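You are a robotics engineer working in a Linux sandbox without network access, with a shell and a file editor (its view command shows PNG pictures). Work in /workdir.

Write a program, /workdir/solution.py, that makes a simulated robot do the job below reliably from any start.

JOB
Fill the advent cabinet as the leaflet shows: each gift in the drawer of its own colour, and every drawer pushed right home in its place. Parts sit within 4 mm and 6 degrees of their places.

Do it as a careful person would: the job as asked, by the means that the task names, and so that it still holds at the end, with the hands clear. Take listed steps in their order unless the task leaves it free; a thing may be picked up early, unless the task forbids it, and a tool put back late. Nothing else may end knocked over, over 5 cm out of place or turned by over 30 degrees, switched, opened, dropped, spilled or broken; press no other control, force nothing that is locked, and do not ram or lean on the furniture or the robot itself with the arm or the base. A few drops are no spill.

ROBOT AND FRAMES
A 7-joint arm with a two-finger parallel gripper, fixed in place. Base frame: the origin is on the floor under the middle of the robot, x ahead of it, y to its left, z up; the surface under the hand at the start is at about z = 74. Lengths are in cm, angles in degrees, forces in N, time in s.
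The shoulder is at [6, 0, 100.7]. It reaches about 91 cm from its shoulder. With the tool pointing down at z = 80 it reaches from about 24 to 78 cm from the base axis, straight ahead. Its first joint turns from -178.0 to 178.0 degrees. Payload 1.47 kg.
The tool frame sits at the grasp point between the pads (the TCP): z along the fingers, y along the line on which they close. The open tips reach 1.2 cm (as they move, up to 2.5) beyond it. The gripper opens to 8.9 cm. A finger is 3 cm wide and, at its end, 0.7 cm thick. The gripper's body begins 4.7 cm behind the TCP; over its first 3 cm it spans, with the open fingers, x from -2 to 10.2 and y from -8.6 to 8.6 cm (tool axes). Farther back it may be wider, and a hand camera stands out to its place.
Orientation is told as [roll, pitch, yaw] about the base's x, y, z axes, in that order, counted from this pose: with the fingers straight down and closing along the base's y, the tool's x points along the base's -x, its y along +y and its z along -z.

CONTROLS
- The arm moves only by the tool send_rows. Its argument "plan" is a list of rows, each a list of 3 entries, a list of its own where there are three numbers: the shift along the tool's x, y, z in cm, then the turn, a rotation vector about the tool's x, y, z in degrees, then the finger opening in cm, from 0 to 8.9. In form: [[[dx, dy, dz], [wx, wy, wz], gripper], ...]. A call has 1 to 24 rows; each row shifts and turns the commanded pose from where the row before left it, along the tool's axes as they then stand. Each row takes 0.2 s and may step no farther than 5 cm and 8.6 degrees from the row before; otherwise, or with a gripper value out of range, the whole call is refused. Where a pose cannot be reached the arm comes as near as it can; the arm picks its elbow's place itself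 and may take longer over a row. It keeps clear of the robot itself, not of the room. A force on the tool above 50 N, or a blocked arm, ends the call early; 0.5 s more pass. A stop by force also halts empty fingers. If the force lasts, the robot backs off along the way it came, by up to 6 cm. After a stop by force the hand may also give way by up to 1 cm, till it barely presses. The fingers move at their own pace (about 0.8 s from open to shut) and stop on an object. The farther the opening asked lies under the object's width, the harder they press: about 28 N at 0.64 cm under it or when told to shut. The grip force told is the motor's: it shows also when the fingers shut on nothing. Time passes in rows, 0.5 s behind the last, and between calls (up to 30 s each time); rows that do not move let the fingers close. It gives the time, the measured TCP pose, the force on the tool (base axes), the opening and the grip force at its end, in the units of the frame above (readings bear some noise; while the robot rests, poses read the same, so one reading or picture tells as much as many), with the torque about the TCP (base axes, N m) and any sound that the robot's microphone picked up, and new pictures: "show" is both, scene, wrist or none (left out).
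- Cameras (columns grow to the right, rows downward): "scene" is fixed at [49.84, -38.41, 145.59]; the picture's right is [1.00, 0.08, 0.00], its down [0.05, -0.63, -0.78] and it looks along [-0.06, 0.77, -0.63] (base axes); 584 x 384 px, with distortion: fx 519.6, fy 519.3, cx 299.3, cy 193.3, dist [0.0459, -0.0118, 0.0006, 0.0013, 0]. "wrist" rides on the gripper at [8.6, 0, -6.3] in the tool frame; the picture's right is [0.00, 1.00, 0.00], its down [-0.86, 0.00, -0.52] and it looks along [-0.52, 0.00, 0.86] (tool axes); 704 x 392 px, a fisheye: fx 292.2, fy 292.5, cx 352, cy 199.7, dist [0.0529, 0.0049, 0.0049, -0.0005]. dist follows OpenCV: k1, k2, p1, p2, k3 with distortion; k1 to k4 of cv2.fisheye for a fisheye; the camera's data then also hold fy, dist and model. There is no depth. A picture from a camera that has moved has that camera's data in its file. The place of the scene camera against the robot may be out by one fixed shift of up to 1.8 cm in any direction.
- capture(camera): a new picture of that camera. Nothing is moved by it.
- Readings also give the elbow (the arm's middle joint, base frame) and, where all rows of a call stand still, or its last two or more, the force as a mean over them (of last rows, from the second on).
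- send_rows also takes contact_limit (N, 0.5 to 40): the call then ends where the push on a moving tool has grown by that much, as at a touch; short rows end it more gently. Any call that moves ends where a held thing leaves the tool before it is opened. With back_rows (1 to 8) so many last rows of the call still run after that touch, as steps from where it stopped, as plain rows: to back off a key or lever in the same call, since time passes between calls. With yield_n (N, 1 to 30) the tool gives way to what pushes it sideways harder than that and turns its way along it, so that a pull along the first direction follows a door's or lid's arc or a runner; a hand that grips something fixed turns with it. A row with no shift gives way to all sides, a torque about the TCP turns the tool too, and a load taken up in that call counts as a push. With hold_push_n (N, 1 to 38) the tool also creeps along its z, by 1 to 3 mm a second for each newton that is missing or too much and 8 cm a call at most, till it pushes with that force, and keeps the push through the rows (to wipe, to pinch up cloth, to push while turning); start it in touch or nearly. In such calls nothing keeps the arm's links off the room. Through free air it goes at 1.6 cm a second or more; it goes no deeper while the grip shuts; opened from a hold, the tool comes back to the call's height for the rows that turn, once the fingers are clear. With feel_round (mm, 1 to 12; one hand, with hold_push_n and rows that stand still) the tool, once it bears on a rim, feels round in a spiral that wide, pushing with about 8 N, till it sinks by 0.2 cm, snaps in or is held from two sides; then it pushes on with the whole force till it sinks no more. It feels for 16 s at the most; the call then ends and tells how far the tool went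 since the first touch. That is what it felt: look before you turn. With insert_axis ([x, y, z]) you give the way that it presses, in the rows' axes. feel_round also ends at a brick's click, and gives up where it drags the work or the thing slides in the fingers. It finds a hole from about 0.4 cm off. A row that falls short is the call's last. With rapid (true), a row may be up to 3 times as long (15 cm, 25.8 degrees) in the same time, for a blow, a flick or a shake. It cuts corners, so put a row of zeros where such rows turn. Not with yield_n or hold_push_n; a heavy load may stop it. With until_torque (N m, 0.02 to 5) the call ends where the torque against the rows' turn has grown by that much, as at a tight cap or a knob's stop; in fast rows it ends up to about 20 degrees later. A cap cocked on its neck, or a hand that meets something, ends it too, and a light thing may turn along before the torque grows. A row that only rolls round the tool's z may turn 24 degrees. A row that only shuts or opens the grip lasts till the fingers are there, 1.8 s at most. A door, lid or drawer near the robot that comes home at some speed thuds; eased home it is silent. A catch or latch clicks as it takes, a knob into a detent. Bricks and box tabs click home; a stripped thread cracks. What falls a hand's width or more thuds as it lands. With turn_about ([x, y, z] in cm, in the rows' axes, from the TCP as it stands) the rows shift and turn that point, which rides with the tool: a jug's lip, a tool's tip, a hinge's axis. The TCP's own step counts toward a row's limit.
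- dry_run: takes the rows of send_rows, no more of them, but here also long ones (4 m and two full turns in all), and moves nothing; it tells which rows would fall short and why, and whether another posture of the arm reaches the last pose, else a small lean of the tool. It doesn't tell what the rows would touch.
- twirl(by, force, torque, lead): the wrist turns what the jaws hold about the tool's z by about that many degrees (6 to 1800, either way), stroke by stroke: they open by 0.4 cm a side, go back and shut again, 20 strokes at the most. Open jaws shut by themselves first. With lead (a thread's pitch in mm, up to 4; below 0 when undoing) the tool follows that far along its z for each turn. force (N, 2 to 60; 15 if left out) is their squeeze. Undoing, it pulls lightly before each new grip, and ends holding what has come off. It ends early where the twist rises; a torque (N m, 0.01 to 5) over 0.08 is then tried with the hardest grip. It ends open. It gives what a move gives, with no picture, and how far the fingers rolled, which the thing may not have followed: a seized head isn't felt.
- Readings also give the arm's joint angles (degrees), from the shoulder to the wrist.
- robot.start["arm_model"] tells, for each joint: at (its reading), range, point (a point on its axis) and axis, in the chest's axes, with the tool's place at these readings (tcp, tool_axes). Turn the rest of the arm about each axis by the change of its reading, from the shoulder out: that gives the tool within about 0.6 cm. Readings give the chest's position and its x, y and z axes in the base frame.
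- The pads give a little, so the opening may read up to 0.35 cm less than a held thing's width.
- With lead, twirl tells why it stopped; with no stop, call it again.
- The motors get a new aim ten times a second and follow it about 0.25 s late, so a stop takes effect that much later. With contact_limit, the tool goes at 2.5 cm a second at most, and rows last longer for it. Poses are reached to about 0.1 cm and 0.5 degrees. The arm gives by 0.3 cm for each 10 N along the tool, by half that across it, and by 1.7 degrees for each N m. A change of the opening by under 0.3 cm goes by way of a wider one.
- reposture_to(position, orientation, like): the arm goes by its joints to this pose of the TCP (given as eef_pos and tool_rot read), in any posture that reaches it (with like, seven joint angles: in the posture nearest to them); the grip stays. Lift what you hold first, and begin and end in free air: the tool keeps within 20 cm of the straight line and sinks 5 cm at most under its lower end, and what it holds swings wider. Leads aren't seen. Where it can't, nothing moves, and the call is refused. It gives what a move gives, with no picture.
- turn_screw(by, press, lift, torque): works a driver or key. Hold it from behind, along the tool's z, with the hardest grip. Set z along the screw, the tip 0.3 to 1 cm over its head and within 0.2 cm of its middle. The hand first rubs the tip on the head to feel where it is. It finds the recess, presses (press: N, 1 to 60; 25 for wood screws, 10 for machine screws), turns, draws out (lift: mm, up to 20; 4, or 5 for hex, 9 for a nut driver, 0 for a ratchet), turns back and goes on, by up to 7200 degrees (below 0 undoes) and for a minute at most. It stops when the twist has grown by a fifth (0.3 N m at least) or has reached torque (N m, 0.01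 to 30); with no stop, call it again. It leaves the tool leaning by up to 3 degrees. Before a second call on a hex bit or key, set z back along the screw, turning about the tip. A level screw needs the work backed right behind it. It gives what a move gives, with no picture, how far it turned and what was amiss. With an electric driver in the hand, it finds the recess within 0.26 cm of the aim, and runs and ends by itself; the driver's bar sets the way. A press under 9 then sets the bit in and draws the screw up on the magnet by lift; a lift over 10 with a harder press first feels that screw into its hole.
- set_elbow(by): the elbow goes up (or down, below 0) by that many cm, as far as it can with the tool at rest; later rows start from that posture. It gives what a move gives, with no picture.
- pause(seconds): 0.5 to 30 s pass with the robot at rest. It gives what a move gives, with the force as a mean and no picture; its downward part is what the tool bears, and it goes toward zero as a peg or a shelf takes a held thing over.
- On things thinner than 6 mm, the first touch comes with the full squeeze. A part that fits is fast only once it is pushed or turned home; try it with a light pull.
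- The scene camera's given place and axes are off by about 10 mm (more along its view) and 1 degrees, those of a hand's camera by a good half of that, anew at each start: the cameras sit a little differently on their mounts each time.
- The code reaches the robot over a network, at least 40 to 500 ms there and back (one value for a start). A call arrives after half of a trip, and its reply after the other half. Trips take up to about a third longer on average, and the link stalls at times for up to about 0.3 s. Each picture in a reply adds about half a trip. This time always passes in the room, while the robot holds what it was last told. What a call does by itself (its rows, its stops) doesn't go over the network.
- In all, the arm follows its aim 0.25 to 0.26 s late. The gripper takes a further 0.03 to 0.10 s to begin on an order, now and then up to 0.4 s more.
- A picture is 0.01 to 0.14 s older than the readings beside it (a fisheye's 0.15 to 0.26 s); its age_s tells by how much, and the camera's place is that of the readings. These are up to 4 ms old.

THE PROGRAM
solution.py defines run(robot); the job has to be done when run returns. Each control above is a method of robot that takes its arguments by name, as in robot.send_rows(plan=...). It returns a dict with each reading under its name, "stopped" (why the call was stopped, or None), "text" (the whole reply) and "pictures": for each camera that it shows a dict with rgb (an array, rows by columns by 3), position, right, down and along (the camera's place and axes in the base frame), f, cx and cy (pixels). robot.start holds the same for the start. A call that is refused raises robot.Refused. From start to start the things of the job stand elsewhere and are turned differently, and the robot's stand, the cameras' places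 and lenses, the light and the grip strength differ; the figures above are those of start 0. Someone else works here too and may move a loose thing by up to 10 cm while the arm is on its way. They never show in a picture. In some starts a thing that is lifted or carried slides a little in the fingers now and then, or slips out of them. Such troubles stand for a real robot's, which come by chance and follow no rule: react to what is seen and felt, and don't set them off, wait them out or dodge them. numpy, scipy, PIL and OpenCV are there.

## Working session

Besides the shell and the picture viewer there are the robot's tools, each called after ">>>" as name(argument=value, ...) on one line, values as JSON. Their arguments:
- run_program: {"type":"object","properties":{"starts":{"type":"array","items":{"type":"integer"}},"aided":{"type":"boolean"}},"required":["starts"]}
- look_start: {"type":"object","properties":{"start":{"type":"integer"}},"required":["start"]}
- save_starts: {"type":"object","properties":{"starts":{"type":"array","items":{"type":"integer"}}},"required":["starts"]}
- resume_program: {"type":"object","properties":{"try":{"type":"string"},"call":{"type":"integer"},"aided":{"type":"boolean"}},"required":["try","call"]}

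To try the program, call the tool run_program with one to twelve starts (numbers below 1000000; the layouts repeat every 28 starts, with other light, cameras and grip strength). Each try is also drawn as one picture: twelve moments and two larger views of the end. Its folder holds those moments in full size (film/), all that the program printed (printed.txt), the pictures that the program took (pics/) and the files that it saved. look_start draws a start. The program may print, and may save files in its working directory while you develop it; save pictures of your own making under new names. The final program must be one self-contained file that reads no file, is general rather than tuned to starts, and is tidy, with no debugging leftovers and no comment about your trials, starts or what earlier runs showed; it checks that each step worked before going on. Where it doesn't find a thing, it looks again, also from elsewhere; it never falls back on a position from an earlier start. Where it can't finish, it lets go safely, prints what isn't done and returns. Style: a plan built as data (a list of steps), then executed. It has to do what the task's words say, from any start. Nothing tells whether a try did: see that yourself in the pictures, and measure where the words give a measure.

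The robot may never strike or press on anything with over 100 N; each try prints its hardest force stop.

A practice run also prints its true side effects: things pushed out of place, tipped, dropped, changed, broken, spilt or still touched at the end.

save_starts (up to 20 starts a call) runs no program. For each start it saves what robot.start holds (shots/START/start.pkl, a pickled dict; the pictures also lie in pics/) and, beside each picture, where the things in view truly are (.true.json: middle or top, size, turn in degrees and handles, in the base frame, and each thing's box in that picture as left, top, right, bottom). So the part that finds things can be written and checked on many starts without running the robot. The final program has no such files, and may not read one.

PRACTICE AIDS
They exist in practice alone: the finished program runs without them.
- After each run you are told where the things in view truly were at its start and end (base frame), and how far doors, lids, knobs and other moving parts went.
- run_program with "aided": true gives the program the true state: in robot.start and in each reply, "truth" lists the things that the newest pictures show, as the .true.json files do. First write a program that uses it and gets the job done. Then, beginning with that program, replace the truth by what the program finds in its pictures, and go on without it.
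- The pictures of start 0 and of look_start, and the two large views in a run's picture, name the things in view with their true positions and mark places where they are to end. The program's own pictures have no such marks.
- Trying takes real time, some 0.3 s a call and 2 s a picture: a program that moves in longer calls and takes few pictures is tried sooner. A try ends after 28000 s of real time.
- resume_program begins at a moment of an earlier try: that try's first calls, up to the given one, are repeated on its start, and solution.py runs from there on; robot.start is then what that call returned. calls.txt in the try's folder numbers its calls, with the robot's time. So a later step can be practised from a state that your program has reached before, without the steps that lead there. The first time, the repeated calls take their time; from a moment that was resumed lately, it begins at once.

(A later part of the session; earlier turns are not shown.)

```bash
cd /workdir; cat src/b_kit.py src/b2_hand.py src/f_world.py
```

```text
# ---------------------------------------------------------------- the kit and its surroundings

TABLE_Z = 74.0
BOARD_SIZE = (62.0, 30.0, 0.9)
BOARD_Z = TABLE_Z + BOARD_SIZE[2]

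# A drawer's origin is the middle of its box; its knob points along -y.
DRAWER_SIZE = np.array([4.8, 5.6, 3.6])
DRAWER_WALL, DRAWER_FLOOR = 0.3, 0.4
KNOB_LENGTH, KNOB_DIAMETER, KNOB_Z = 1.8, 1.3, -0.7

# The cabinet's origin is under the middle of its front; y points into the cells.
CELL_PITCH = (5.34, 4.25)
PANEL, OUTER_PANEL = 0.3, 0.4
PLINTH = (23.4, 7.9, 3.0)
PLINTH_LIP = 0.15
LOW_FLOOR = 3.55
BODY_HALF_WIDTH = 2 * CELL_PITCH[0] - PANEL / 2 + OUTER_PANEL
BODY_TOP, BODY_DEPTH = 11.9, 6.1
HOME_DEPTH = 0.15
CABINET_WEIGHT = 6.0   # N
GABLE_THICKNESS, EAVES, GABLE_TOP = 0.4, 12.65, 17.1


def both(half):
    return -half, half


def drawer_shape():
    w, d, h = DRAWER_SIZE / 2
    t = DRAWER_WALL
    wall = [(w - t, -d), (w, -d), (w, d - 0.4), (w - 0.11, d), (w - t, d)]
    sides = [Solid([(side * x, y, z) for x, y in wall for z in both(h)], PAINT) for side in (-1, 1)]
    return Shape(sides + [box(both(w), (-d, t - d), both(h), PAINT),
                          box(both(w - 0.11), (d - t, d), (-h, h - 0.25), PAINT),
                          box(both(w - t), both(d), (-h, DRAWER_FLOOR - h), PAINT),
                          cylinder(0.8, (d, d + 0.6), KNOB, -Y, Z * KNOB_Z),
                          cylinder(KNOB_DIAMETER, (d + 0.6, d + KNOB_LENGTH), KNOB, -Y, Z * KNOB_Z)], 0.61)


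def cabinet_shape():
    w, deep, high = BODY_HALF_WIDTH, (0, BODY_DEPTH), (PLINTH[2], BODY_TOP)
    shelf = LOW_FLOOR + CELL_PITCH[1]
    uprights = [(-w, OUTER_PANEL - w), (w - OUTER_PANEL, w)] + [np.add(both(PANEL / 2), i * CELL_PITCH[0])
                                                                for i in (-1, 0, 1)]
    shelves = [(PLINTH[2] - 0.01, LOW_FLOOR), (shelf - PANEL, shelf), (BODY_TOP - PANEL, BODY_TOP)]
    gable = [(-w, BODY_TOP), (w, BODY_TOP), (-w, EAVES), (w, EAVES), (0, GABLE_TOP)]
    solids = [box(both(PLINTH[0] / 2), (-PLINTH_LIP, PLINTH[1] - PLINTH_LIP), (0, PLINTH[2])),
              box(both(w), (BODY_DEPTH - OUTER_PANEL, BODY_DEPTH), high),
              Solid([(x, y, z) for x, z in gable for y in (BODY_DEPTH - GABLE_THICKNESS, BODY_DEPTH)])]
    solids += [box(x, deep, high) for x in uprights] + [box(both(w), deep, z) for z in shelves]
    return Shape(solids, 1.03, box(both(w - 0.2), (-0.05, 1), (LOW_FLOOR - 0.1, BODY_TOP - 0.15)))


DRAWER = drawer_shape()
CABINET = cabinet_shape()
TABLE = Shape([box(both(200), both(200), (-10, 0))], 400)
BOARD = Shape([box(both(BOARD_SIZE[0] / 2), both(BOARD_SIZE[1] / 2), (0, BOARD_SIZE[2]))], 2.0)
LEAFLET = Shape([Solid([(x, y + t, z) for x in both(21) for y, z in ((0, 0.3), (14.8, 25.9)) for t in (0, 0.3)])], 2.0)
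REEL = Shape([cylinder(2.6, (0.7, 0.9), PAINT), cylinder(2.2, both(0.7), PAINT), cylinder(2.6, (-0.9, -0.7), PAINT)], 0.4)
POT = Shape([cylinder(2.5, (-0.4, 1.0), PAINT), cylinder(2.4, (-1.0, -0.4), "white")], 0.4)
CUBE = Shape([box(both(1.2), both(1.2), (-0.3, 0.9), PAINT), box(both(1.15), both(1.15), (-0.9, -0.3), "black")], 0.35)
PARCEL = Shape([box(both(1.25), both(1.1), both(0.9), PAINT), box(both(1.26), both(0.22), both(0.91), "white"),
                box(both(0.22), both(1.11), both(0.91), "white")], 0.35)

# The leaflet's steps in their order: colour, gift, column from the left, row from the bottom.
LEAFLET_STEPS = [("red", REEL, 0, 1), ("green", CUBE, 1, 1), ("yellow", POT, 2, 1), ("blue", PARCEL, 3, 1),
                 ("pink", CUBE, 0, 0), ("teal", POT, 1, 0), ("orange", PARCEL, 2, 0), ("purple", REEL, 3, 0)]

# Each colour's region of (hue, saturation in per cent), after white balance.
PAINTS = {"red": [(-9, 105), (12, 105), (12.5, 55), (14, 36), (5, 38), (-2, 56)],
          "orange": [(12, 105), (29, 105), (29, 55), (25, 42), (14, 40), (12.5, 55)],
          "yellow": [(38, 105), (72, 105), (72, 45), (48, 45), (42, 55), (38, 68)],
          "green": [(76, 105), (138, 105), (138, 24), (76, 28)],
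          "teal": [(144, 105), (197, 105), (197, 24), (144, 24)],
          "blue": [(203, 105), (246, 105), (246, 22), (203, 22)],
          "purple": [(250, 105), (315, 105), (315, 17), (250, 17)],
          "pink": [(-35, 80), (-6, 80), (-2, 56), (5, 38), (7, 15), (-35, 15)],
          "wood": [(28, 80), (38, 68), (42, 55), (48, 45), (48, 18), (22, 18), (29, 55)]}
# Overexposure pales colours and shifts their hues.
GLARING_PAINTS = {**PAINTS,
                  "orange": [(12, 105), (37, 105), (36, 50), (33, 36), (14, 36)],
                  "yellow": [(39, 105), (74, 105), (74, 33), (62, 34), (52, 41), (44, 50), (39, 62)],
                  "purple": [(250, 105), (312, 105), (308, 14), (250, 14)],
                  "pink": [(-48, 80), (-6, 80), (-2, 56), (5, 38), (7, 10), (-52, 8)],
                  "wood": [(36, 50), (44, 50), (52, 41), (62, 34), (70, 14), (30, 14)]}

# The ways a part can lie: which of its axes is up, and the turn after which it looks the same again.
RESTS = {DRAWER: [(Z, 180), (X, 180), (-Y, 180)],
         REEL: [(Z, 1), (Y, 180)],
         POT: [(Z, 1), (Y, 360), (-Z, 1)],
         CUBE: [(Z, 90), (Y, 360), (-Z, 90)],
         PARCEL: [(Z, 180), (Y, 180), (X, 180)]}


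class Thing:
    """A shape at a pose. While it has a holder (a drawer, the cabinet or the hand), it moves along with that."""

    def __init__(self, name, shape, colour=None, T=None):
        self.name, self.shape, self.colour = name, shape, colour
        self.paint = "glossy pink" if (colour, shape) == ("pink", CUBE) else colour
        self.holder, self.offset, self.lost_at = None, T, None

    @property
    def pose(self):
        if self.holder is None:
            return self.offset
        return None if self.holder.pose is None else self.holder.pose @ self.offset

    @pose.setter
    def pose(self, T):
        self.offset = T if self.holder is None else inverse(self.holder.pose) @ T

    @property
    def place(self):
        return self.pose[:3, 3]

    @property
    def tilt(self):
        return angle_between(self.pose[:3, 2], Z)

    @property
    def bottom(self):
        return apply(self.pose, self.shape.corners)[:, 2].min()

    @property
    def is_base_up(self):
        return self.shape in (POT, CUBE) and self.tilt > 135

    @property
    def is_packed(self):
        return getattr(self.holder, "shape", None) is DRAWER

    def at(self, T, holder=None):
        """A copy at another pose."""
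        copy = Thing(self.name, self.shape, self.colour)
        copy.put(T, holder)
        return copy

    def put(self, T, holder=None):
        self.holder = holder
        self.pose = T

    def lose(self):
        """Mark the thing as missing."""
        if self.pose is not None:
            self.lost_at = self.place
        self.put(None)


def standing(shape, place, R, floor):
    """The pose in which a shape, turned by R, stands on a floor."""
    return pose((*place[:2], floor - (shape.corners @ R[2]).min()), R)


def seat(gift, x=0.0, y=0.0, yaw=0.0):
    """The pose of a gift that stands in a drawer, in the drawer's frame."""
    return standing(gift.shape, (x, y), turn(Z, yaw), DRAWER_FLOOR - DRAWER_SIZE[2] / 2)


def cell(column, row):
    """The pose of a drawer that is home, in the cabinet's frame."""
    return pose(((column - 1.5) * CELL_PITCH[0], DRAWER_SIZE[1] / 2 + HOME_DEPTH,
                 LOW_FLOOR + row * CELL_PITCH[1] + DRAWER_SIZE[2] / 2))


# ---------------------------------------------------------------- the hand's shape

WIDE_OPEN = 8.9
FINGER_HALF_WIDTH, TIP_LENGTH = 1.5, 0.75
CAMERA_PLACE = np.array([8.6, 0, -6.3])
CAMERA_AXIS = np.array([-0.517, 0, 0.856])


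def tip_reach(opening):
    """How far the fingertips stand beyond the TCP: they swing on 5.5 cm links."""
    return np.sqrt(5.5 ** 2 - (opening / 2 - 0.9) ** 2) - 3.0


def finger_solids(opening):
    tip, pad, w = tip_reach(opening), opening / 2, FINGER_HALF_WIDTH
    end = [(0, 0), (0.7, 0), (0.7, TIP_LENGTH), (0, TIP_LENGTH)]
    blade = [(0, TIP_LENGTH), (1.5, TIP_LENGTH), (1.5, 4.2), (0, 4.2)]
    bulge = 6.0 - 0.19 * opening
    knuckle = [(0, 4.2), (1.6, 3.9), (bulge, 2.6 + 0.85 * bulge), (bulge, 9), (0, 9)]
    return [Solid([(x, side * (pad + y), tip - z) for x in both(w) for y, z in outline])
            for side in (-1, 1) for outline in (end, blade, knuckle)]


@lru_cache(None)
def hand_shape(opening):
    """The fingers, the gripper's body with its connector, the camera on its strut, and the wrist."""
    strut = [(x, y, z) for y in both(2.0) for x, z in ((6.8, -4.6), (10.3, -4.6), (10.3, -9), (6, -17), (3, -17))]
    body = [box(both(2.2), both(6), (-7.8, -4.7)), box(both(3.9), both(6.2), (-17, -7.7)),
            box((-6.8, -3.8), both(2.5), (-15.5, -9.5)), Solid(strut), box(both(5), both(5.5), (-30, -16.9))]
    return Shape(finger_solids(opening) + body, 1.1)


# ---------------------------------------------------------------- what is where

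class World:
    """The things on the table, as far as the pictures have shown them. A thing without a pose is missing."""

    def __init__(self, arm):
        self.arm, self.camera = arm, Camera()
        self.table = Thing("table", TABLE, T=pose(Z * TABLE_Z))
        self.board, self.leaflet = Thing("board", BOARD), Thing("leaflet", LEAFLET)
        self.cabinet = Thing("cabinet", CABINET)
        self.drawers = {c: Thing(f"{c} drawer", DRAWER, c) for c, _, _, _ in LEAFLET_STEPS}
        self.gifts = {c: Thing(f"{c} gift", shape, c) for c, shape, _, _ in LEAFLET_STEPS}
        self.parts = [*self.drawers.values(), *self.gifts.values()]
        self.things = [self.board, self.cabinet, self.leaflet, *self.parts]

    def known(self):
        """The things found, but for the board that lies under them."""
        return [t for t in self.things[1:] if t.pose is not None]

    def besides(self, thing):
        """The things found, but for this one and what it holds."""
        return [t for t in self.known() if t is not thing and t.holder is not thing and not t.is_packed]

    def missing(self):
        return [t for t in self.things if t.offset is None]

    def loose(self):
        return [t for t in self.parts if t.holder is None and t.pose is not None]

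    def picture(self):
        self.arm.rest(show="wrist")
        return View(self.arm.reading["pictures"]["wrist"], self.camera, self.arm.pose, self.arm.opening)

    def calibrate(self, things, views, reaches):
        """Learn the camera's place from things that are known to stand flat."""
        fit(things, views, self.known(), reaches, [FLAT] * len(things), self.camera)
        for view in views:
            view.mask_fingers()

    def find(self, thing, views):
        """Search the views for a thing; it gets a pose only if they show it well."""
        others = self.besides(thing)
        if thing is self.board:
            poses = likely_poses(BOARD, views, [], TABLE_Z, range(0, 180, 3), 1)
            score, T = best_fit(thing, poses, views, [], FLAT)
            found = score > 0.25
        elif thing is self.leaflet:
            facing = heading(self.board.place) - 90 + np.arange(-60, 61, 3)
            poses = likely_poses(LEAFLET, views, [t for t in others if t is self.cabinet], TABLE_Z, facing, 3)
            score, T = best_fit(thing, poses, views, others, FLAT)
            found = score > 0.4
        elif thing is self.cabinet:
            poses = likely_poses(CABINET, views, [], BOARD_Z, range(0, 360, 3), 2)
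            poses += [T @ pose(Y * (PLINTH[1] - 2 * PLINTH_LIP), turn(Z, 180)) for T in poses]
            score, T = best_fit(thing, poses, views, others, ANY_WAY)
            found = score > 0.68
        else:
            return self.find_part(thing, views)
        thing.pose = T if found else None
        return found

    def find_part(self, part, views):
        """Work out how a loose part lies: where its colour shows best or, on less evidence, where it was."""
        others, options = self.besides(part), []
        blob, fill = find_blob(part, views, others)
        places = [blob] if fill > (0.4 if part.shape is DRAWER else 0.08) else []
        if part.pose is not None and not (places and np.linalg.norm(blob - part.place[:2]) < 0.5):
            places.append(part.place)
        for place in places:
            guess = part.at(pose((*place[:2], BOARD_Z + 1)))
            best = sorted(views, key=lambda v: np.linalg.norm(v.eye - guess.place) / (overlap(guess, [v], others).seen + 1e-3))[:4]
            score, T = find_rest(part, place, best, others, self.board)
            is_new = part.pose is None or np.linalg.norm(T[:3, 3] - part.place) > 2.5
            boxed = any(t.shape is DRAWER and DRAWER.hull.distance(apply(inverse(t.pose), T[:3, 3])) < -0.5 for t in others)
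            if score > 0.4 + 0.1 * is_new and overlap(part.at(T), best, others).seen > 0.5 + 0.25 * is_new and not boxed:
                options.append((score - 0.1 * is_new, T, best))
        if options:
            _, T, best = max(options, key=lambda o: o[0])
            orient = {DRAWER: orient_drawer, REEL: orient_gift, PARCEL: orient_gift}.get(part.shape)
            part.put(orient(part.at(T), best, others, part.pose) if orient else T)
        return bool(options)

    def review(self, view):
        """Search a view for the parts that it doesn't show as expected; those that aren't in it are missing."""
        for part in self.loose():
            if np.linalg.norm(part.place - view.eye) < 45 and not part.is_base_up:
                cover, _, _, seen = overlap(part, [view], self.besides(part))
                if seen > 0.8 and cover < (0.5 if part.shape is DRAWER else 0.25):
                    if not self.find(part, [view]) and cover < 0.15:
                        part.lose()

    def follow_cabinet(self, view):
        """Correct the cabinet's place from a near view; it is missing if the view doesn't show it there."""
        cabinet = self.cabinet
        fit([cabinet], [view], self.known(), [14, 8, 5, 3, 3], [FLAT])
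        if edge_support(cabinet, [view], self.known(), tolerance=2) < 0.55:
            cabinet.lose()

    def follow_load(self, load, view):
        """Find how a held part sits in the fingers. Gives how far it has slid, and by what angle it has turned."""
        before, closing, others = load.pose, self.arm.pose[:3, 1], self.besides(load)
        ray = unit(load.place - view.eye)
        twists = [[*closing, 0, 0, 0], [*np.cross(closing, ray), 0, 0, 0]]
        if load.shape is DRAWER:
            twists += [[*ray, 0, 0, 0], [0, 0, 0, *closing]]

        def fitted(sunk):
            part = load.at(shifted(before, -Z * sunk))
            fit([part], [view], others, [16, 10], [np.transpose(twists[:2])])
            fit([part], [view], others, [8, 5, 3, 3], [np.transpose(twists)])
            if apart(part.pose, before)[1] < 6:
                # Seen from above, so small a turn can't be told from rounded edges.
                part.pose = pose(part.place, before[:3, :3])
                fit([part], [view], others, [4, 3], [np.transpose(twists[:3])])
            return likeness(part, [view], others) + 0.03 * (sunk == 0), part.pose

        load.pose = max(map(fitted, (0, 1, 2) if load.shape is DRAWER else (0,)), key=lambda o: o[0])[1]
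        return np.linalg.norm(np.cross(load.place - before[:3, 3], closing)), apart(load.pose, before)[1]

    def follow_gift(self, colour, view):
        """Find a gift in its drawer. Gives False if the view doesn't show it upright there."""
        gift, drawer = self.gifts[colour], self.drawers[colour]
        T, score = find_seat(gift, drawer, view)
        stands = score > 0.65 and top_mark(gift.shape, drawer.pose @ T @ pose(Z * gift.shape.high[2]), view) >= 0
        if stands:
            gift.put(drawer.pose @ T, drawer)
        return stands

    def follow_drawer(self, drawer, view):
        """Find how far out of its cell a drawer stands. Gives False if the view doesn't show it there."""
        along = np.r_[self.cabinet.pose[:3, 1], 0, 0, 0][:, None]
        fit([drawer], [view], self.besides(drawer), [14, 8, 4, 3], [along])
        return overlap(drawer, [view], self.besides(drawer)).cover > 0.5
```

```bash
cd /workdir; cat src/a_geometry.py src/e_arm.py
```

```text
"""Fill the advent cabinet: each gift into the drawer of its colour, each drawer home in its cell.

Lengths are in cm and angles in degrees. Poses are 4 x 4 matrices in the base frame.
"""
import itertools
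from collections import Counter, namedtuple
from functools import lru_cache

import cv2
import numpy as np
from scipy.linalg import block_diag
from scipy.spatial import ConvexHull
from scipy.spatial.transform import Rotation

# ---------------------------------------------------------------- poses

X, Y, Z = np.eye(3)
inverse = np.linalg.inv


def unit(v):
    return v / (np.linalg.norm(v, axis=-1, keepdims=True) + 1e-12)


def turn(axis, angle):
    """The rotation matrix about a unit axis."""
    x, y, z = axis
    k = np.array([[0, -z, y], [z, 0, -x], [-y, x, 0]])
    a = np.radians(angle)
    return np.eye(3) + np.sin(a) * k + (1 - np.cos(a)) * k @ k


def rotvec(R):
    return Rotation.from_matrix(R).as_rotvec(degrees=True)


def from_rotvec(w):
    return turn(unit(np.asarray(w, float)), np.linalg.norm(w))


def align(a, b):
    """The least rotation that takes the unit vector a to b."""
    axis = np.cross(a, b)
    return turn(unit(axis if np.linalg.norm(axis) > 1e-6 else np.cross(a, (1, 2, 0))), angle_between(a, b))


def angle_between(a, b):
    return np.degrees(np.arccos(np.clip(a @ b, -1, 1)))


def heading(v):
    return np.degrees(np.arctan2(v[1], v[0]))


def wrap(angle):
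    return (angle + 180) % 360 - 180


def pose(t=(0, 0, 0), R=np.eye(3)):
    T = np.eye(4)
    T[:3, :3], T[:3, 3] = R, t
    return T


def apply(T, points):
    return np.asarray(points, float) @ T[:3, :3].T + T[:3, 3]


def shifted(T, by):
    return pose(T[:3, 3] + by, T[:3, :3])


def apart(A, B):
    """The distance and the angle between two poses."""
    return np.linalg.norm(A[:3, 3] - B[:3, 3]), np.linalg.norm(rotvec(A[:3, :3].T @ B[:3, :3]))


def gap(A, B):
    """One measure of how far apart two poses are, in which five degrees count as a centimetre."""
    return np.dot(apart(A, B), (1, 0.2))


# ---------------------------------------------------------------- shapes

PAINT, KNOB = "paint", "wood"


class Solid:
    """A convex body. Its finish is PAINT where it has the colour of the part that it belongs to."""

    def __init__(self, corners, finish=None):
        self.corners, self.finish, self.painted = np.array(corners, float), finish, finish == PAINT
        planes = ConvexHull(self.corners).equations
        self.planes = planes[np.unique(planes.round(4) + 0.0, axis=0, return_index=True)[1]]

    def distance(self, points):
        """At most the distance of points from the body; below zero inside."""
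        return (points @ self.planes[:, :3].T + self.planes[:, 3]).max(-1)

    def entry(self, origin, points):
        """The fraction of the way from origin to each point at which the ray enters; inf if never."""
        slope = (points - origin) @ self.planes[:, :3].T + 1e-12
        at = -(self.planes[:, :3] @ origin + self.planes[:, 3]) / slope
        enter = np.where(slope < 0, at, -np.inf).max(1)
        leave = np.where(slope > 0, at, np.inf).min(1)
        return np.where((enter < leave) & (leave > 0), enter, np.inf)

    def edges(self, spacing):
        """Points along the edges, as rows of: place, direction, the normals of the two faces."""
        on = np.abs(self.corners @ self.planes[:, :3].T + self.planes[:, 3]) < 1e-4
        rows = []
        for i, j in itertools.combinations(range(len(self.planes)), 2):
            ends = self.corners[on[:, i] & on[:, j]]
            if len(ends) == 2:
                along = ends[1] - ends[0]
                n = max(1, round(np.linalg.norm(along) / spacing))
                rows += [[ends[0] + along * (k + 0.5) / n, unit(along), self.planes[i, :3], self.planes[j, :3]]
                         for k in range(n)]
        return np.array(rows)


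def box(x, y, z, finish=None):
    return Solid(list(itertools.product(x, y, z)), finish)


def cylinder(diameter, span, finish=None, axis=Z, centre=(0, 0, 0)):
    ring = [turn(Z, a) @ X * diameter * 0.505 for a in np.arange(0, 360, 22.5)]
    return Solid([align(Z, axis) @ (p + Z * h) + centre for p in ring for h in span], finish)


class Shape:
    """Solids joined into one body, with points on those edges that can show in a picture.

    Edges within the solid called recess border on hollows, which look darker than their frame.
    """

    def __init__(self, solids, spacing, recess=None):
        self.solids = solids
        self.painted = any(s.painted for s in solids)
        self.corners = np.vstack([s.corners for s in solids])
        self.body_corners = np.vstack([s.corners for s in solids if s.finish != KNOB])
        self.planes = np.vstack([s.planes for s in solids])
        self.firsts = np.cumsum([0] + [len(s.planes) for s in solids[:-1]])
        self.hull = Solid(self.corners)
        self.outline = np.vstack([self.corners, self.hull.edges(2.0)[:, 0]])
        self.low, self.high = self.corners.min(0), self.corners.max(0)
        self.radius = np.linalg.norm(self.corners, axis=1).max()
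        edges, painted = [], []
        for solid in solids:
            e = solid.edges(spacing)
            buried = np.zeros(len(e), bool)
            for side in (e[:, 2] - e[:, 3], e[:, 3] - e[:, 2]):
                buried |= self.distance(e[:, 0] + 0.02 * unit(side)) < 0
            edges.append(e[~buried])
            painted += [solid.painted] * (~buried).sum()
        self.edges, self.edge_painted = np.vstack(edges), np.array(painted)
        self.points = np.vstack([self.corners, self.edges[:, 0]])
        self.edge_recessed = recess.distance(self.edges[:, 0]) < 0 if recess else np.zeros(len(painted), bool)

    def distance(self, points):
        heights = points @ self.planes[:, :3].T + self.planes[:, 3]
        return np.maximum.reduceat(heights, self.firsts, axis=1).min(1)

    def entries(self, origin, points):
        return np.array([s.entry(origin, points) for s in self.solids])


def is_near(first, second, margin):
    """Whether two things cut into each other or leave less than about this gap."""
    if np.linalg.norm(first.place - second.place) < first.shape.radius + second.shape.radius + margin:
        for a, b in ((first, second), (second, first)):
            points = apply(inverse(a.pose) @ b.pose, b.shape.points)
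            points = points[((points > a.shape.low - margin) & (points < a.shape.high + margin)).all(1)]
            if len(points) and a.shape.distance(points).min() < margin:
                return True
    return False


# ---------------------------------------------------------------- the arm

REST_AXES = np.diag([-1.0, 1.0, -1.0])
WRIST_LENGTH, FULL_STRETCH = 24.7, 72.0
MAST = np.array([-10.0, 16.0])   # where the robot's own mast stands
STRIDE = 3.0


def hand(towards, pitch=0.0):
    """Tool axes with the camera on the side of this heading, and the fingers tipped that way by pitch."""
    return turn(Z, towards) @ turn(Y, -pitch) @ np.diag([1.0, -1.0, -1.0])


class Kinematics:
    """The arm's model. Its plain postures have the elbow about upright and the wrist untwisted."""

    AGILITY = np.array([1, 1, 0.3, 1, 1, 1, 1])

    def __init__(self, start):
        model, chest = start["arm_model"], np.array(start["chest position"])
        self.zero = np.array(model["at"])
        self.points, self.axes = np.array(model["point"]) + chest, unit(np.array(model["axis"]))
        self.tool = pose(np.array(model["tcp"]) + chest, np.array(model["tool_axes"]).T)
        self.shoulder = self.points[0]
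        self.low, self.high = (np.array(model["range"]) + [10, -10]).T
        self.low[2:], self.high[2:5], self.high[6] = (-45, 31, -140, -30, -173), (45, 173, 140), 173

    def forward(self, joints):
        """The tool's pose, and a point on each joint's axis with its direction."""
        R, t = np.eye(3), np.zeros(3)
        points, axes = np.empty((7, 3)), np.empty((7, 3))
        for i in range(7):
            points[i], axes[i] = R @ self.points[i] + t, R @ self.axes[i]
            R = R @ turn(self.axes[i], joints[i] - self.zero[i])
            t = points[i] - R @ self.points[i]
        return pose(t, R) @ self.tool, points, axes

    def polar(self, point):
        """The distance and the bearing of a point from the shoulder, seen from above."""
        offset = point[:2] - self.shoulder[:2]
        return np.linalg.norm(offset), heading(offset)

    def cartesian(self, radius, bearing, z):
        return turn(Z, bearing) @ X * radius + [*self.shoulder[:2], z]

    def stretch(self, T):
        """How far the wrist is from the shoulder."""
        return np.linalg.norm(apply(T, (0, 0, -WRIST_LENGTH)) - self.shoulder)

    def solve(self, T, seed):
        """The posture near the seed that reaches a pose with room to spare, or None."""
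        joints = np.array(seed, float)
        joints[2] /= 2
        for _ in range(25):
            now, points, axes = self.forward(joints)
            turn_left = 0.5 * np.cross(now[:3, :3].T, T[:3, :3].T).sum(0)
            error = np.r_[(T[:3, 3] - now[:3, 3]) / 30, turn_left]
            if np.abs(error).max() < 1e-3:
                fits = (joints >= self.low).all() and (joints <= self.high).all() and apart(now, T)[1] < 1
                from_mast = np.linalg.norm(np.linspace(points[3], points[5], 6)[:, :2] - MAST, axis=1)
                return joints if fits and (from_mast > np.linspace(8.5, 12, 6)).all() else None
            J = np.vstack([np.cross(axes, now[:3, 3] - points).T / 30, axes.T]) * self.AGILITY
            step = self.AGILITY * (J.T @ np.linalg.solve(J @ J.T + 1e-4 * np.eye(6), error))
            joints += np.degrees(step) * min(1, 0.6 / np.abs(step).max())
        return None

    def posture(self, T):
        """A posture for a pose, or None."""
        if self.stretch(T) > FULL_STRETCH:
            return None
        radius, bearing = self.polar(apply(T, (0, 0, -WRIST_LENGTH)))
        shoulder, elbow = np.interp(radius, [20, 50, 72], [-30, 20, 65]), np.interp(radius, [20, 50, 72], [155, 105, 45])
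        bend = turn(Y, shoulder + elbow).T @ turn(Z, bearing).T @ T[:3, 2]
        flexion = angle_between(bend, Z)
        roll, spin = np.clip(heading(bend), -100, 100) * min(1, flexion / 25), self.parameters(T)[5]
        return self.solve(T, [bearing, shoulder, 0, elbow, roll, max(10, flexion), -spin - roll / 2])

    def track(self, poses):
        """The postures along a way, or None if the arm can't follow it."""
        postures = [self.posture(poses[0])]
        for T in poses[1:]:
            if postures[-1] is None:
                break
            postures.append(self.solve(T, postures[-1]))
        return None if postures[-1] is None else postures

    def parameters(self, T):
        """A tool pose as the arm sees it: radius, bearing, height, two angles of lean, and the hand's spin."""
        radius, bearing = self.polar(T[:3, 3])
        R = turn(Z, bearing).T @ T[:3, :3]
        lean = align(-Z, R[:, 2])
        return np.array([radius, bearing, T[2, 3], *rotvec(lean)[:2], heading(lean.T @ R[:, 0])])

    def from_parameters(self, radius, bearing, z, roll, pitch, spin):
        return pose(self.cartesian(radius, bearing, z), turn(Z, bearing) @ from_rotvec((roll, pitch, 0)) @ hand(spin))

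    def raised(self, T, height):
        """The pose brought to a height; far out, the hand leans outward as much as the arm's length needs."""
        T = shifted(T, Z * (height - T[2, 3]))
        outward = turn(Z, self.polar(T[:3, 3])[1]) @ -Y
        options = [pose(T[:3, 3], turn(outward, lean) @ T[:3, :3]) for lean in range(0, 41, 5)]
        return next((P for P in options if self.stretch(P) < FULL_STRETCH - 0.3), T)

    def arc(self, A, B, level):
        """Poses on the way from A (left out) to B that goes round the robot and never winds the wrist up.

        The hand's lean keeps to the arm, or with level it spins along with the hand, so that a load doesn't tip.
        """
        a, b = self.parameters(A), self.parameters(B)
        length = np.linalg.norm([b[0] - a[0], np.radians(b[1] - a[1]) * max(a[0], b[0]), b[2] - a[2]])
        angle = abs(b[1] + b[5] - a[1] - a[5]) + np.linalg.norm((b - a)[3:5]) * (0.3 if level else 1)
        way = np.linspace(a, b, int(max(length / STRIDE, angle / 7.5)) + 2)
        if level:
            leans = np.linspace(*[turn(Z, -p[5])[:2, :2] @ p[3:5] for p in (a, b)], len(way))
            way[:, 3:5] = [turn(Z, p[5])[:2, :2] @ lean for p, lean in zip(way, leans)]
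        return [self.from_parameters(*p) for p in way[1:]]


def between(A, B, share):
    return pose(A[:3, 3] + (B[:3, 3] - A[:3, 3]) * share, A[:3, :3] @ from_rotvec(rotvec(A[:3, :3].T @ B[:3, :3]) * share))


def line(A, B, step=STRIDE, swing=8.4):
    """Poses on the straight way from A (left out) to B, at most step cm and swing degrees apart."""
    distance, angle = apart(A, B)
    n = int(max(distance / step, angle / swing)) + 1
    return [between(A, B, k / n) for k in range(1, n + 1)]


class Arm:
    """Sends moves to the robot and keeps its last readings."""

    def __init__(self, robot):
        self.robot, self.grip = robot, WIDE_OPEN
        self.note(robot.start)

    def note(self, reading):
        turned = Rotation.from_euler("xyz", reading["tool_rot"], degrees=True).as_matrix()
        self.reading, self.opening, self.joints = reading, reading["opening"], np.array(reading["joint angles"])
        self.pose = pose(reading["eef_pos"], turned @ REST_AXES)

    def send(self, rows, **options):
        """Gives True if all rows ran."""
        for first in range(0, len(rows), 24):
            self.note(self.robot.send_rows(plan=rows[first:first + 24], **options))
            if self.reading["stopped"] or any(key.startswith("out of reach") for key in self.reading):
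                return False
        return True

    def rest(self, rows=1, **options):
        return self.send([[[0, 0, 0], [0, 0, 0], self.grip]] * rows, **options)

        self.grip = float(np.clip(opening, 0, WIDE_OPEN))
        self.rest(2)

    def follow(self, poses, pace=4.0, swing=8.4, **options):
        """Go through the poses, at most pace cm and swing degrees in a row."""
        rows, now = [], self.pose
        for target in poses:
            for T in line(now, target, pace, swing):
                step = inverse(now) @ T
                rows.append([step[:3, 3].tolist(), rotvec(step[:3, :3]).tolist(), self.grip])
                now = T
        return self.send(rows, **options)

    def settle(self, T, within):
        """Take out an error that is left at a pose."""
        distance, angle = apart(self.pose, T)
        if distance > within or angle > 8 * within:
            self.follow([T], 0.5)

    def reposture(self, T, joints):
        """Go to a pose by the joints. Gives False if the robot won't."""
        angles = Rotation.from_matrix(T[:3, :3] @ REST_AXES).as_euler("xyz", degrees=True)
        try:
            self.note(self.robot.reposture_to(position=T[:3, 3].tolist(), orientation=angles.tolist(), like=joints.tolist()))
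        except self.robot.Refused:
            return False
        return True
```

```bash
cd /workdir; cat src/d_search.py; cat dev/u7.py dev/u4.py dev/u6.py dev/sb.py dev/fin.py dev/pr.sh
```

```text
# ---------------------------------------------------------------- searching the table

GRID_STEP, GRID_HALF, GRID_MIDDLE = 0.5, 160, np.array([40.0, 35.0])
GRID = np.dstack(np.meshgrid(*[np.arange(-GRID_HALF, GRID_HALF + 1) * GRID_STEP] * 2)) + GRID_MIDDLE


def votes(colour, z, views, covering, within=np.inf):
    """For each place of the grid at one height, the share of the views within a distance that show a colour there."""
    points = np.dstack([GRID, np.full(GRID.shape[:2], z)])
    total, count = 0, 0.1
    for view in views:
        pixels, distance = view.project(points), np.linalg.norm(points - view.eye, axis=2)
        seen = lookup(view.clear_of(covering), pixels) * (35 / distance) ** 2 * (distance < within)
        total, count = total + seen * lookup(view.paint(colour), pixels), count + seen
    return (total / count).astype(np.float32)


def rim(colour, z, x, y, bands):
    """Signs along the four sides of a rectangle; a band is its distance outward from and to, and its weight."""
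    return [(colour, z, [(x, (y[0] - b, y[0] - a), w) for a, b, w in bands]),
            (colour, z, [(x, (y[1] + a, y[1] + b), w) for a, b, w in bands]),
            (colour, z, [((x[0] - b, x[0] - a), y, w) for a, b, w in bands]),
            (colour, z, [((x[1] + a, x[1] + b), y, w) for a, b, w in bands])]


# A large thing is told by signs: a colour at a height, and weighted patches where it should or shouldn't be.
SIGNS = {
    BOARD: rim("dark", TABLE_Z + 0.9, both(BOARD_SIZE[0] / 2), both(BOARD_SIZE[1] / 2), [(-4, 0, 1), (0, 4, -1)]),
    CABINET: rim("white", BOARD_Z + 1.8, both(PLINTH[0] / 2), (0, PLINTH[1]), [(-3, -1.5, -0.6), (-1, 1, 1), (2, 4, -0.6)])
    + [("wood", BOARD_Z + 9, [(both(9), (1, 5), 0.5)])],
    LEAFLET: [("white", TABLE_Z + 1, [(both(20), (0.5, 3), 1), (both(20), (-4, -1), -1)]),
              ("white", TABLE_Z + 1, [((-20, -17), (0.5, 6), 1), ((-25, -22), (0.5, 6), -1)]),
              ("white", TABLE_Z + 1, [((17, 20), (0.5, 6), 1), ((22, 25), (0.5, 6), -1)]),
              ("print", TABLE_Z + 12, [(both(20), (3, 9), 3)])]}


def likely_poses(shape, views, others, z, yaws, count):
    """Upright poses at which the signs of a large thing are best met."""
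    maps = {key: votes(*key, views, others) for key in {sign[:2] for sign in SIGNS[shape]}}
    size, found = GRID.shape[:2], []
    for yaw in yaws:
        spin = cv2.getRotationMatrix2D((GRID_HALF, GRID_HALF), yaw, 1)
        sums = {key: np.pad(cv2.integral(cv2.warpAffine(m, spin, size), sdepth=cv2.CV_32F), 80, "edge")
                for key, m in maps.items()}
        score = 0
        for colour, height, patches in SIGNS[shape]:
            contrast = 0
            for x, y, weight in patches:
                (x0, x1), (y0, y1) = (np.array([x, y]) / GRID_STEP).round().astype(int) + [80, 81]
                a, b, c, d = (sums[colour, height][j:j + size[0], i:i + size[1]] for j in (y0, y1) for i in (x0, x1))
                contrast = contrast + (a - b - c + d) * np.float32(weight / ((x1 - x0) * (y1 - y0)))
            score = score + np.sqrt(contrast.clip(0) + 0.03)
        offset = GRID.reshape(-1, 2)[score.argmax()] - GRID_MIDDLE
        found.append((score.max(), pose((*GRID_MIDDLE, z), turn(Z, yaw)) @ pose((*offset, 0))))
    poses = []
    for _, T in sorted(found, key=lambda f: -f[0]):
        if all(distance > 3 or angle > 15 for distance, angle in (apart(T, other) for other in poses)):
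            poses.append(T)
    return poses[:count]


def best_fit(thing, poses, views, others, freedom):
    """Fit a large thing from each of the poses. Gives the share of its edges seen at the best, and that pose."""
    options = [thing.at(T) for T in poses]
    for option in options:
        fit([option], views, others, [9, 6], [FLAT])
        fit([option], views, others, [6, 4], [freedom])
    return max(((edge_support(o, views, others), o.pose) for o in options), key=lambda o: o[0])


def find_blob(part, views, others):
    """Where the views best agree on a patch of a part's colour and size, and how well it is filled."""
    covering = [t for t in others if t.shape in (CABINET, LEAFLET) or t.colour == part.colour]
    seen = votes(part.paint, BOARD_Z - 0.2 + part.shape.high[2], views, covering, 56)
    fill = cv2.GaussianBlur(seen, (0, 0), 3.2 if part.shape is DRAWER else 1.4)
    if part.shape is not DRAWER:
        fill -= 0.7 * cv2.GaussianBlur(seen, (0, 0), 4.5)
    return GRID.reshape(-1, 2)[fill.argmax()], fill.max()


def board_margin(board, points):
    """How far points lie inside the board's outline, seen from above."""
    return (np.array(BOARD_SIZE[:2]) / 2 - np.abs(apply(inverse(board.pose), points)[..., :2])).min(-1)


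def likeness(part, views, others):
    """A score for a part's pose: about 1 where the views show it just so."""
    cover, trim, stray, _ = overlap(part, views, others)
    if part.is_base_up:
        # Only a strip of its paint shows, and that lies in the shade.
        return 0.5 * np.sqrt(cover) + 0.5 * edge_support(part, views, others, (OUTLINE, TRIM)) + 0.3 * (trim - stray)
    return 0.7 * cover + 0.3 * edge_support(part, views, others, (OUTLINE, CREASES)) + 0.1 * (trim - stray)


def upward_axis(part):
    """The axis of a part that would point up if it lay level."""
    up = part.pose[2, :3]
    if part.shape in (REEL, POT) and abs(up[2]) < 0.7:
        return unit(up * (1, 1, 0))
    return np.eye(3)[np.abs(up).argmax()] * np.sign(up[np.abs(up).argmax()])


def levelled(part):
    """A part's axes as they would be if it lay level."""
    return align(part.pose[:3, :3] @ upward_axis(part), Z) @ part.pose[:3, :3]


def lean_on(board, part):
    """Stand a part on the table where it is, tipped outward just enough to clear the board's edge."""
    margin = board_margin(board, part.place)
    inward = unit(np.array([board_margin(board, part.place + 0.1 * axis) - margin for axis in (X, Y, Z)]))
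    R = levelled(part)
    # Seen along the edge, corners are complex numbers; a line through the edge must pass under all of them.
    corners = part.shape.corners @ R.T @ (inward + 1j * Z) * np.exp(1j * np.radians(np.arange(42)))[:, None]
    corners += margin - 1j * (corners.imag.min(1, keepdims=True) + BOARD_SIZE[2])
    gaps = np.multiply.outer(np.exp(-1j * np.radians(np.arange(0, 91, 2))), corners).imag.min(2).max(0)
    angle = np.flatnonzero(gaps < -0.03).max(initial=-1) + 1
    part.pose = standing(part.shape, part.place, turn(np.cross(inward, Z), angle) @ R, TABLE_Z)


Guess = namedtuple("Guess", "part leans doubt")


def ways_to_lie(part, place, board):
    """The poses in which a part may lie at a place: on the board, beside it, or leaning on its edge.

    Each comes with a doubt that is the greater the rarer such a pose is.
    """
    shape, margin = part.shape, board_margin(board, np.array([*place[:2], BOARD_Z]))
    floors = [z for z, possible in ((BOARD_Z, margin > -0.6), (TABLE_Z, margin < 0.6 - shape.high[0])) if possible]
    for up, period in RESTS[shape]:
        for yaw in range(0, period, 30 if period < 360 else 45):
            R, doubt = turn(Z, yaw) @ align(up, Z), 0.0 if up is Z else 0.04
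            for floor in floors:
                yield Guess(part.at(standing(shape, place, R, floor)), False, doubt)
            if -shape.radius - 0.3 < margin < 0.8:
                yield Guess(part.at(standing(shape, place, R, TABLE_Z)), True, doubt)


def find_rest(part, place, views, others, board):
    """How a part lies near a place, and the score of that pose. The pose that it was known in has a head start."""
    def refine(guess, some_views, reaches):
        for reach in reaches:
            if guess.leans:
                lean_on(board, guess.part)
            fit([guess.part], some_views, others, [reach], [FLAT])

    def score(guess):
        """A part that seems to lie flat against the board's edge more likely leans on it."""
        margins = board_margin(board, apply(guess.part.pose, part.shape.corners))
        against = guess.part.bottom < BOARD_Z - 0.1 and is_level(guess.part) and margins.max() > -0.4
        return likeness(guess.part, views, others) - guess.doubt - 0.06 * against

    guesses = []
    for up in (Z, -Z) if part.shape in (POT, CUBE) else (Z,):
        first = part.at(standing(part.shape, place, align(up, Z), BOARD_Z - 0.2))
        centre_on_colour(first, views[:2], others)
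        guesses += [g for g in ways_to_lie(part, first.place, board) if g.part.is_base_up == first.is_base_up]
    for guess in guesses:
        refine(guess, views[:2], [max(5, round(0.6 * views[0].focal[0] / np.linalg.norm(first.place - views[0].eye))), 5])
    guesses = sorted(guesses, key=lambda g: g.doubt - np.dot(overlap(g.part, views[:2], others), (1, 0.1, -0.1, 0)))[:6]
    if part.pose is not None and np.linalg.norm(part.place - guesses[0].part.place) < 1.5:
        guesses.append(Guess(part.at(part.pose), not is_level(part), -0.03))
    for guess in guesses:
        refine(guess, views, [6, 4, 3])
    return max(((score(guess), guess.part.pose) for guess in guesses), key=lambda o: o[0])


def is_level(part):
    """Whether a part lies flat on one of its faces or, if it is round, on its side."""
    up = np.abs(part.pose[2, :3])
    return up.max() > 0.9998 or part.shape in (REEL, POT) and up[2] < 0.02


def orient_drawer(drawer, views, others, known):
    """Of a drawer's four poses with the same silhouette, the one whose knob and hollow the views show."""
    def score(option):
        _, trim, stray, _ = overlap(option, views, others)
        knob, creases = (edges_shown(option, views, others, kind, 1.4) ** 2 - 0.33 for kind in (TRIM, CREASES))
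        return (trim - 4 * stray + (0.2 * knob.sum() + 0.05 * creases.sum()) / len(views)
                + 0.3 * (option.tilt < 45) + 0.3 * (known is not None and apart(option.pose, known)[1] < 20))

    return max((drawer.at(drawer.pose @ pose(R=R)) for R in (np.eye(3), turn(X, 180), turn(Y, 180), turn(Z, 180))),
               key=score).pose


def top_mark(shape, face, view):
    """1 if a view shows a face to be a gift's top, -1 if it shows the underside, 0 if it can't tell.

    A reel has a white dot on its top and a pot a white base; on a parcel's underside the ribbon is patchy.
    """
    def sample(layer, points):
        return lookup(np.ascontiguousarray(layer), view.project(apply(face, points)))

    sight = apply(inverse(face), view.eye)
    if shape is CUBE or np.linalg.norm(sight) > 25 or unit(sight)[2] < (0.4 if shape is REEL else 0.8):
        return 0
    if shape is POT:
        return 1 if np.median(sample(view.hsv[..., 1], 0.6 * DISC)) > 0.2 else -1
    if shape is REEL:
        ring = np.array([turn(Z, a) @ X for a in range(0, 360, 30)])
        dot, flange = (sample(view.rgb, 0.3 * DISC[::7, None] + r * ring).mean(1).min(1) + 0.03 for r in (0.15, 0.7))
        return 1 if (dot / flange).max() > 1.3 else -1
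    arm = np.dstack(np.meshgrid(np.linspace(-0.3, 0.3, 13), np.linspace(0.3, 0.8, 8), 0))
    ribbon = sample(view.hsv[..., 1], [arm @ turn(Z, a) for a in range(0, 360, 90)]).min(2)
    paper = np.median(sample(view.hsv[..., 1], list(itertools.product(both(0.65), both(0.65), [0]))))
    return -1 if np.percentile(ribbon, 90) - ribbon.min() > 0.16 * (paper - ribbon.min() + 0.05) else 0


def orient_gift(gift, views, others, known):
    """Of a reel's or a parcel's two poses with the same silhouette, the one that has its top right."""
    def score(T):
        face = T @ pose(Z * gift.shape.high[2])
        corners = apply(face, 0.8 * np.array([X, Y, -X, -Y]))
        marks = [top_mark(gift.shape, face, view) for view in views
                 if lookup(view.clear, view.project(corners)).min() > 0.9 and not hidden(view.eye, corners, others).any()]
        return sum(marks) + 0.05 * T[2, 2] + (0 if known is None else 0.1 * T[:3, 2] @ known[:3, 2])

    return max((gift.pose, gift.pose @ pose(R=turn(X, 180))), key=score)


def find_seat(gift, drawer, view):
    """Where a view from above shows a gift's top, brighter than the drawer's floor, and how well: up to 1."""
    shape, top = gift.shape, gift.shape.solids[0]
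    rim = np.array([edge for edge in top.edges(0.3) if edge[0, 2] > top.corners[:, 2].max() - 0.01])
    inward = -(rim[:, 2] + rim[:, 3]) * (1, 1, 0)
    bevel = 0.0 if shape is REEL else 0.12
    rings = rim[:, 0] + np.multiply.outer(bevel + np.array([-0.08, 0.12, 0.32]), inward)
    sides = np.array([inward @ side > 0.6 for side in (X, Y, -X, -Y)]).T
    if shape is PARCEL:
        ribbon = [[turn(Z, a) @ (0.7, aside, shape.high[2]) for a in range(0, 360, 90)] for aside in (-0.45, 0, 0.45)]
        rings, sides = np.hstack([rings, ribbon]), block_diag(sides, np.eye(4))
    light = np.log(cv2.GaussianBlur(view.rgb.mean(2), (0, 0), 0.6) + 0.02)

    def best(xs, ys, yaws):
        places, found = np.array(list(itertools.product(xs, ys, [0]))), []
        for yaw in [0] if shape in (REEL, POT) else yaws:
            points = apply(drawer.pose, apply(seat(gift, yaw=yaw), rings)[:, None] + places[:, None])
            outer, middle, inner = lookup(light, view.project(points))
            contrast = np.tanh((2 * middle - outer - inner) / 0.15) @ sides / sides.sum(0)
            score = (contrast.mean(1) + contrast.min(1)) / 2
            found.append((score.max(), *places[score.argmax(), :2], yaw))
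        return max(found)

    room = DRAWER_SIZE[:2] / 2 - DRAWER_WALL - shape.high[:2] + 0.1
    _, x, y, yaw = best(np.arange(*both(room[0]), 0.1), np.arange(*both(room[1]), 0.1), range(-42, 46, 6))
    near = np.linspace(-1, 1, 9)
    score, x, y, yaw = best(x + 0.12 * near, y + 0.12 * near, yaw + 4 * near)
    return seat(gift, x, y, yaw), score


from a3 import *
C=calls(sys.argv[1]);col=sys.argv[2];K=Kinematics(pickle.load(open('/workdir/shots/2/start.pkl','rb')))
for i,c in enumerate(C):
    if 'tip_out' in c['by'] or 'feel_into' in c['by']:
        t=truth_of(c);f=lambda n:(t[n]['centre'],t[n]['tilt']) if n in t else None
        print(i,'%.0f'%c['t'],c['by'][-4:-2],K.parameters(toolof(c)).round(),np.round(c['joint angles']).astype(int)[2:],f(col+' drawer'),f(col+' gift'))
from a3 import *
from collections import defaultdict
R=defaultdict(list)
for d in sorted(glob.glob('/workdir/runs/022_start*')+glob.glob('/workdir/runs/019_start*')):
    run=d.split('/')[-1];L=logs(run)
    for k,l in enumerate(L[:-1]):
        if l['tag']!='reach_for>inspect>look': continue
        for c,s,*_ in LEAFLET_STEPS:
            a,b=l['state'][c+' gift'],L[k+1]['state'][c+' gift']
            if a[1]==c+' drawer' and l['state'][c+' drawer'][1] is None and l['state'][c+' drawer'][0] is not None and abs(l['opening']-6.5)<.2 and np.linalg.norm(l['tool'][:3,3]-l['state'][c+' drawer'][0][:3,3])<14:
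                w=world_of(l);v=view_of(l);dr,g=w.N[c+' drawer'],w.N[c+' gift'];w.find(dr,[v])
                T,sc=find_seat(g,dr,v);face=dr.pose@T@pose(Z*s.high[2])
                m=top_mark(s,face,v) if s in (REEL,PARCEL) else 0
                px=v.project(apply(face,0.6*DISC[::9]))
                R[c].append((sc,m,np.median(lookup(np.ascontiguousarray(v.hsv[...,1]),px)),lookup(v.paint(g.paint),px).mean(),run[2:3]+run[9:],k));break
for c,r in R.items():
    A=np.array([x[:4] for x in r]);print(c,len(A),'score min',np.sort(A[:,0])[:4],'marks',Counter(A[:,1].astype(int).tolist()),'sat min',np.sort(A[:,2])[:3],'paint min',np.sort(A[:,3])[:4],[x[4:] for x in r if x[1]<0][:8])
from a3 import *
L=logs('022_start28');ims=[]
for k in (91,92,93):
    l=L[k];w=world_of(l);v=view_of(l);dr,g=w.N['orange drawer'],w.N['orange gift'];w.find(dr,[v]);T,sc=find_seat(g,dr,v);t=truth_of(l)
    print(k,l['tag'],T[:2,3],sc,'true',apply(inverse(true_thing(t['orange drawer']).pose),t['orange gift']['centre']),t['orange gift']['yaw']-t['orange drawer']['yaw'])
    ims.append(overlay(v,[dr],dr.place,70,3,pts=apply(dr.pose@T,PARCEL.solids[0].corners[1::2])))
mont(ims,3,'/tmp/v.png')
import sys,re,glob
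from collections import Counter
for d in sorted(glob.glob(f'/workdir/runs/{sys.argv[1]}_start*'),key=lambda d:int(d.split('start')[1])):
    L=open(d+('/out.txt' if glob.glob(d+'/out.txt') else '/printed.txt')).read().split('\n');out=[];pic=0
    for l in L:
        m=re.match(r'    \[(\d+) c(\d+)\]',l)
        if m: pic=m[1]
        elif re.match(r'  [a-z]',l):
            l=l.strip().replace('the ','')
            if out and out[-1][1]==l: out[-1][2]+=1
            else: out.append([pic,l,1])
    print(d.split('/')[-1],'OK' if any('is filled' in l for l in L) else '--','; '.join(f'{p}:{l}'+(f' x{n}' if n>1 else '') for p,l,n in out)[:900])
"""true gift-in-drawer offsets at the last call that lists both, after the drawer went in"""
from a3 import *
A=[]
for d in sorted(glob.glob(f'/workdir/runs/{sys.argv[1]}_start*'),key=lambda d:int(d.split('start')[1])):
    run=d.split('/')[-1];C=calls(run);out=[]
    for c,s,*_ in LEAFLET_STEPS:
        last=None
        for i,r in enumerate(C):
            t=truth_of(r)
            if c+' gift' in t and c+' drawer' in t:
                dr=true_thing(t[c+' drawer']);g=t[c+' gift'];p=apply(inverse(dr.pose),g['centre'])
                last=(p,wrap(g['yaw']-t[c+' drawer']['yaw']),g.get('tilt'),r['by'])
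        if last is None: out.append(c+' ?');continue
        p,y,tl,by=last;per={CUBE:90,PARCEL:180}.get(s);y=0 if per is None else (y+per/2)%per-per/2
        home=dr.place[2]>79;A.append((*p,y,home))
        if np.hypot(*p[:2])>.27 or abs(y)>4 or tl or not home: out.append('%s %s yaw %.0f tilt %s %s'%(c,p,y,tl,'' if home else 'NOT IN'))
    print(run,'; '.join(out))
A=np.array(A);print('mean',A.mean(0),'sd',A.std(0),'max',np.abs(A).max(0))
awk -v a=$2 -v b=$3 '{if(match($0,/^    \[[0-9]+/)){p=substr($0,6,RLENGTH-5)+0}; if(p>=a&&p<=b)print}' /workdir/runs/$1/out.txt | cut -c1-${4:-150}
```

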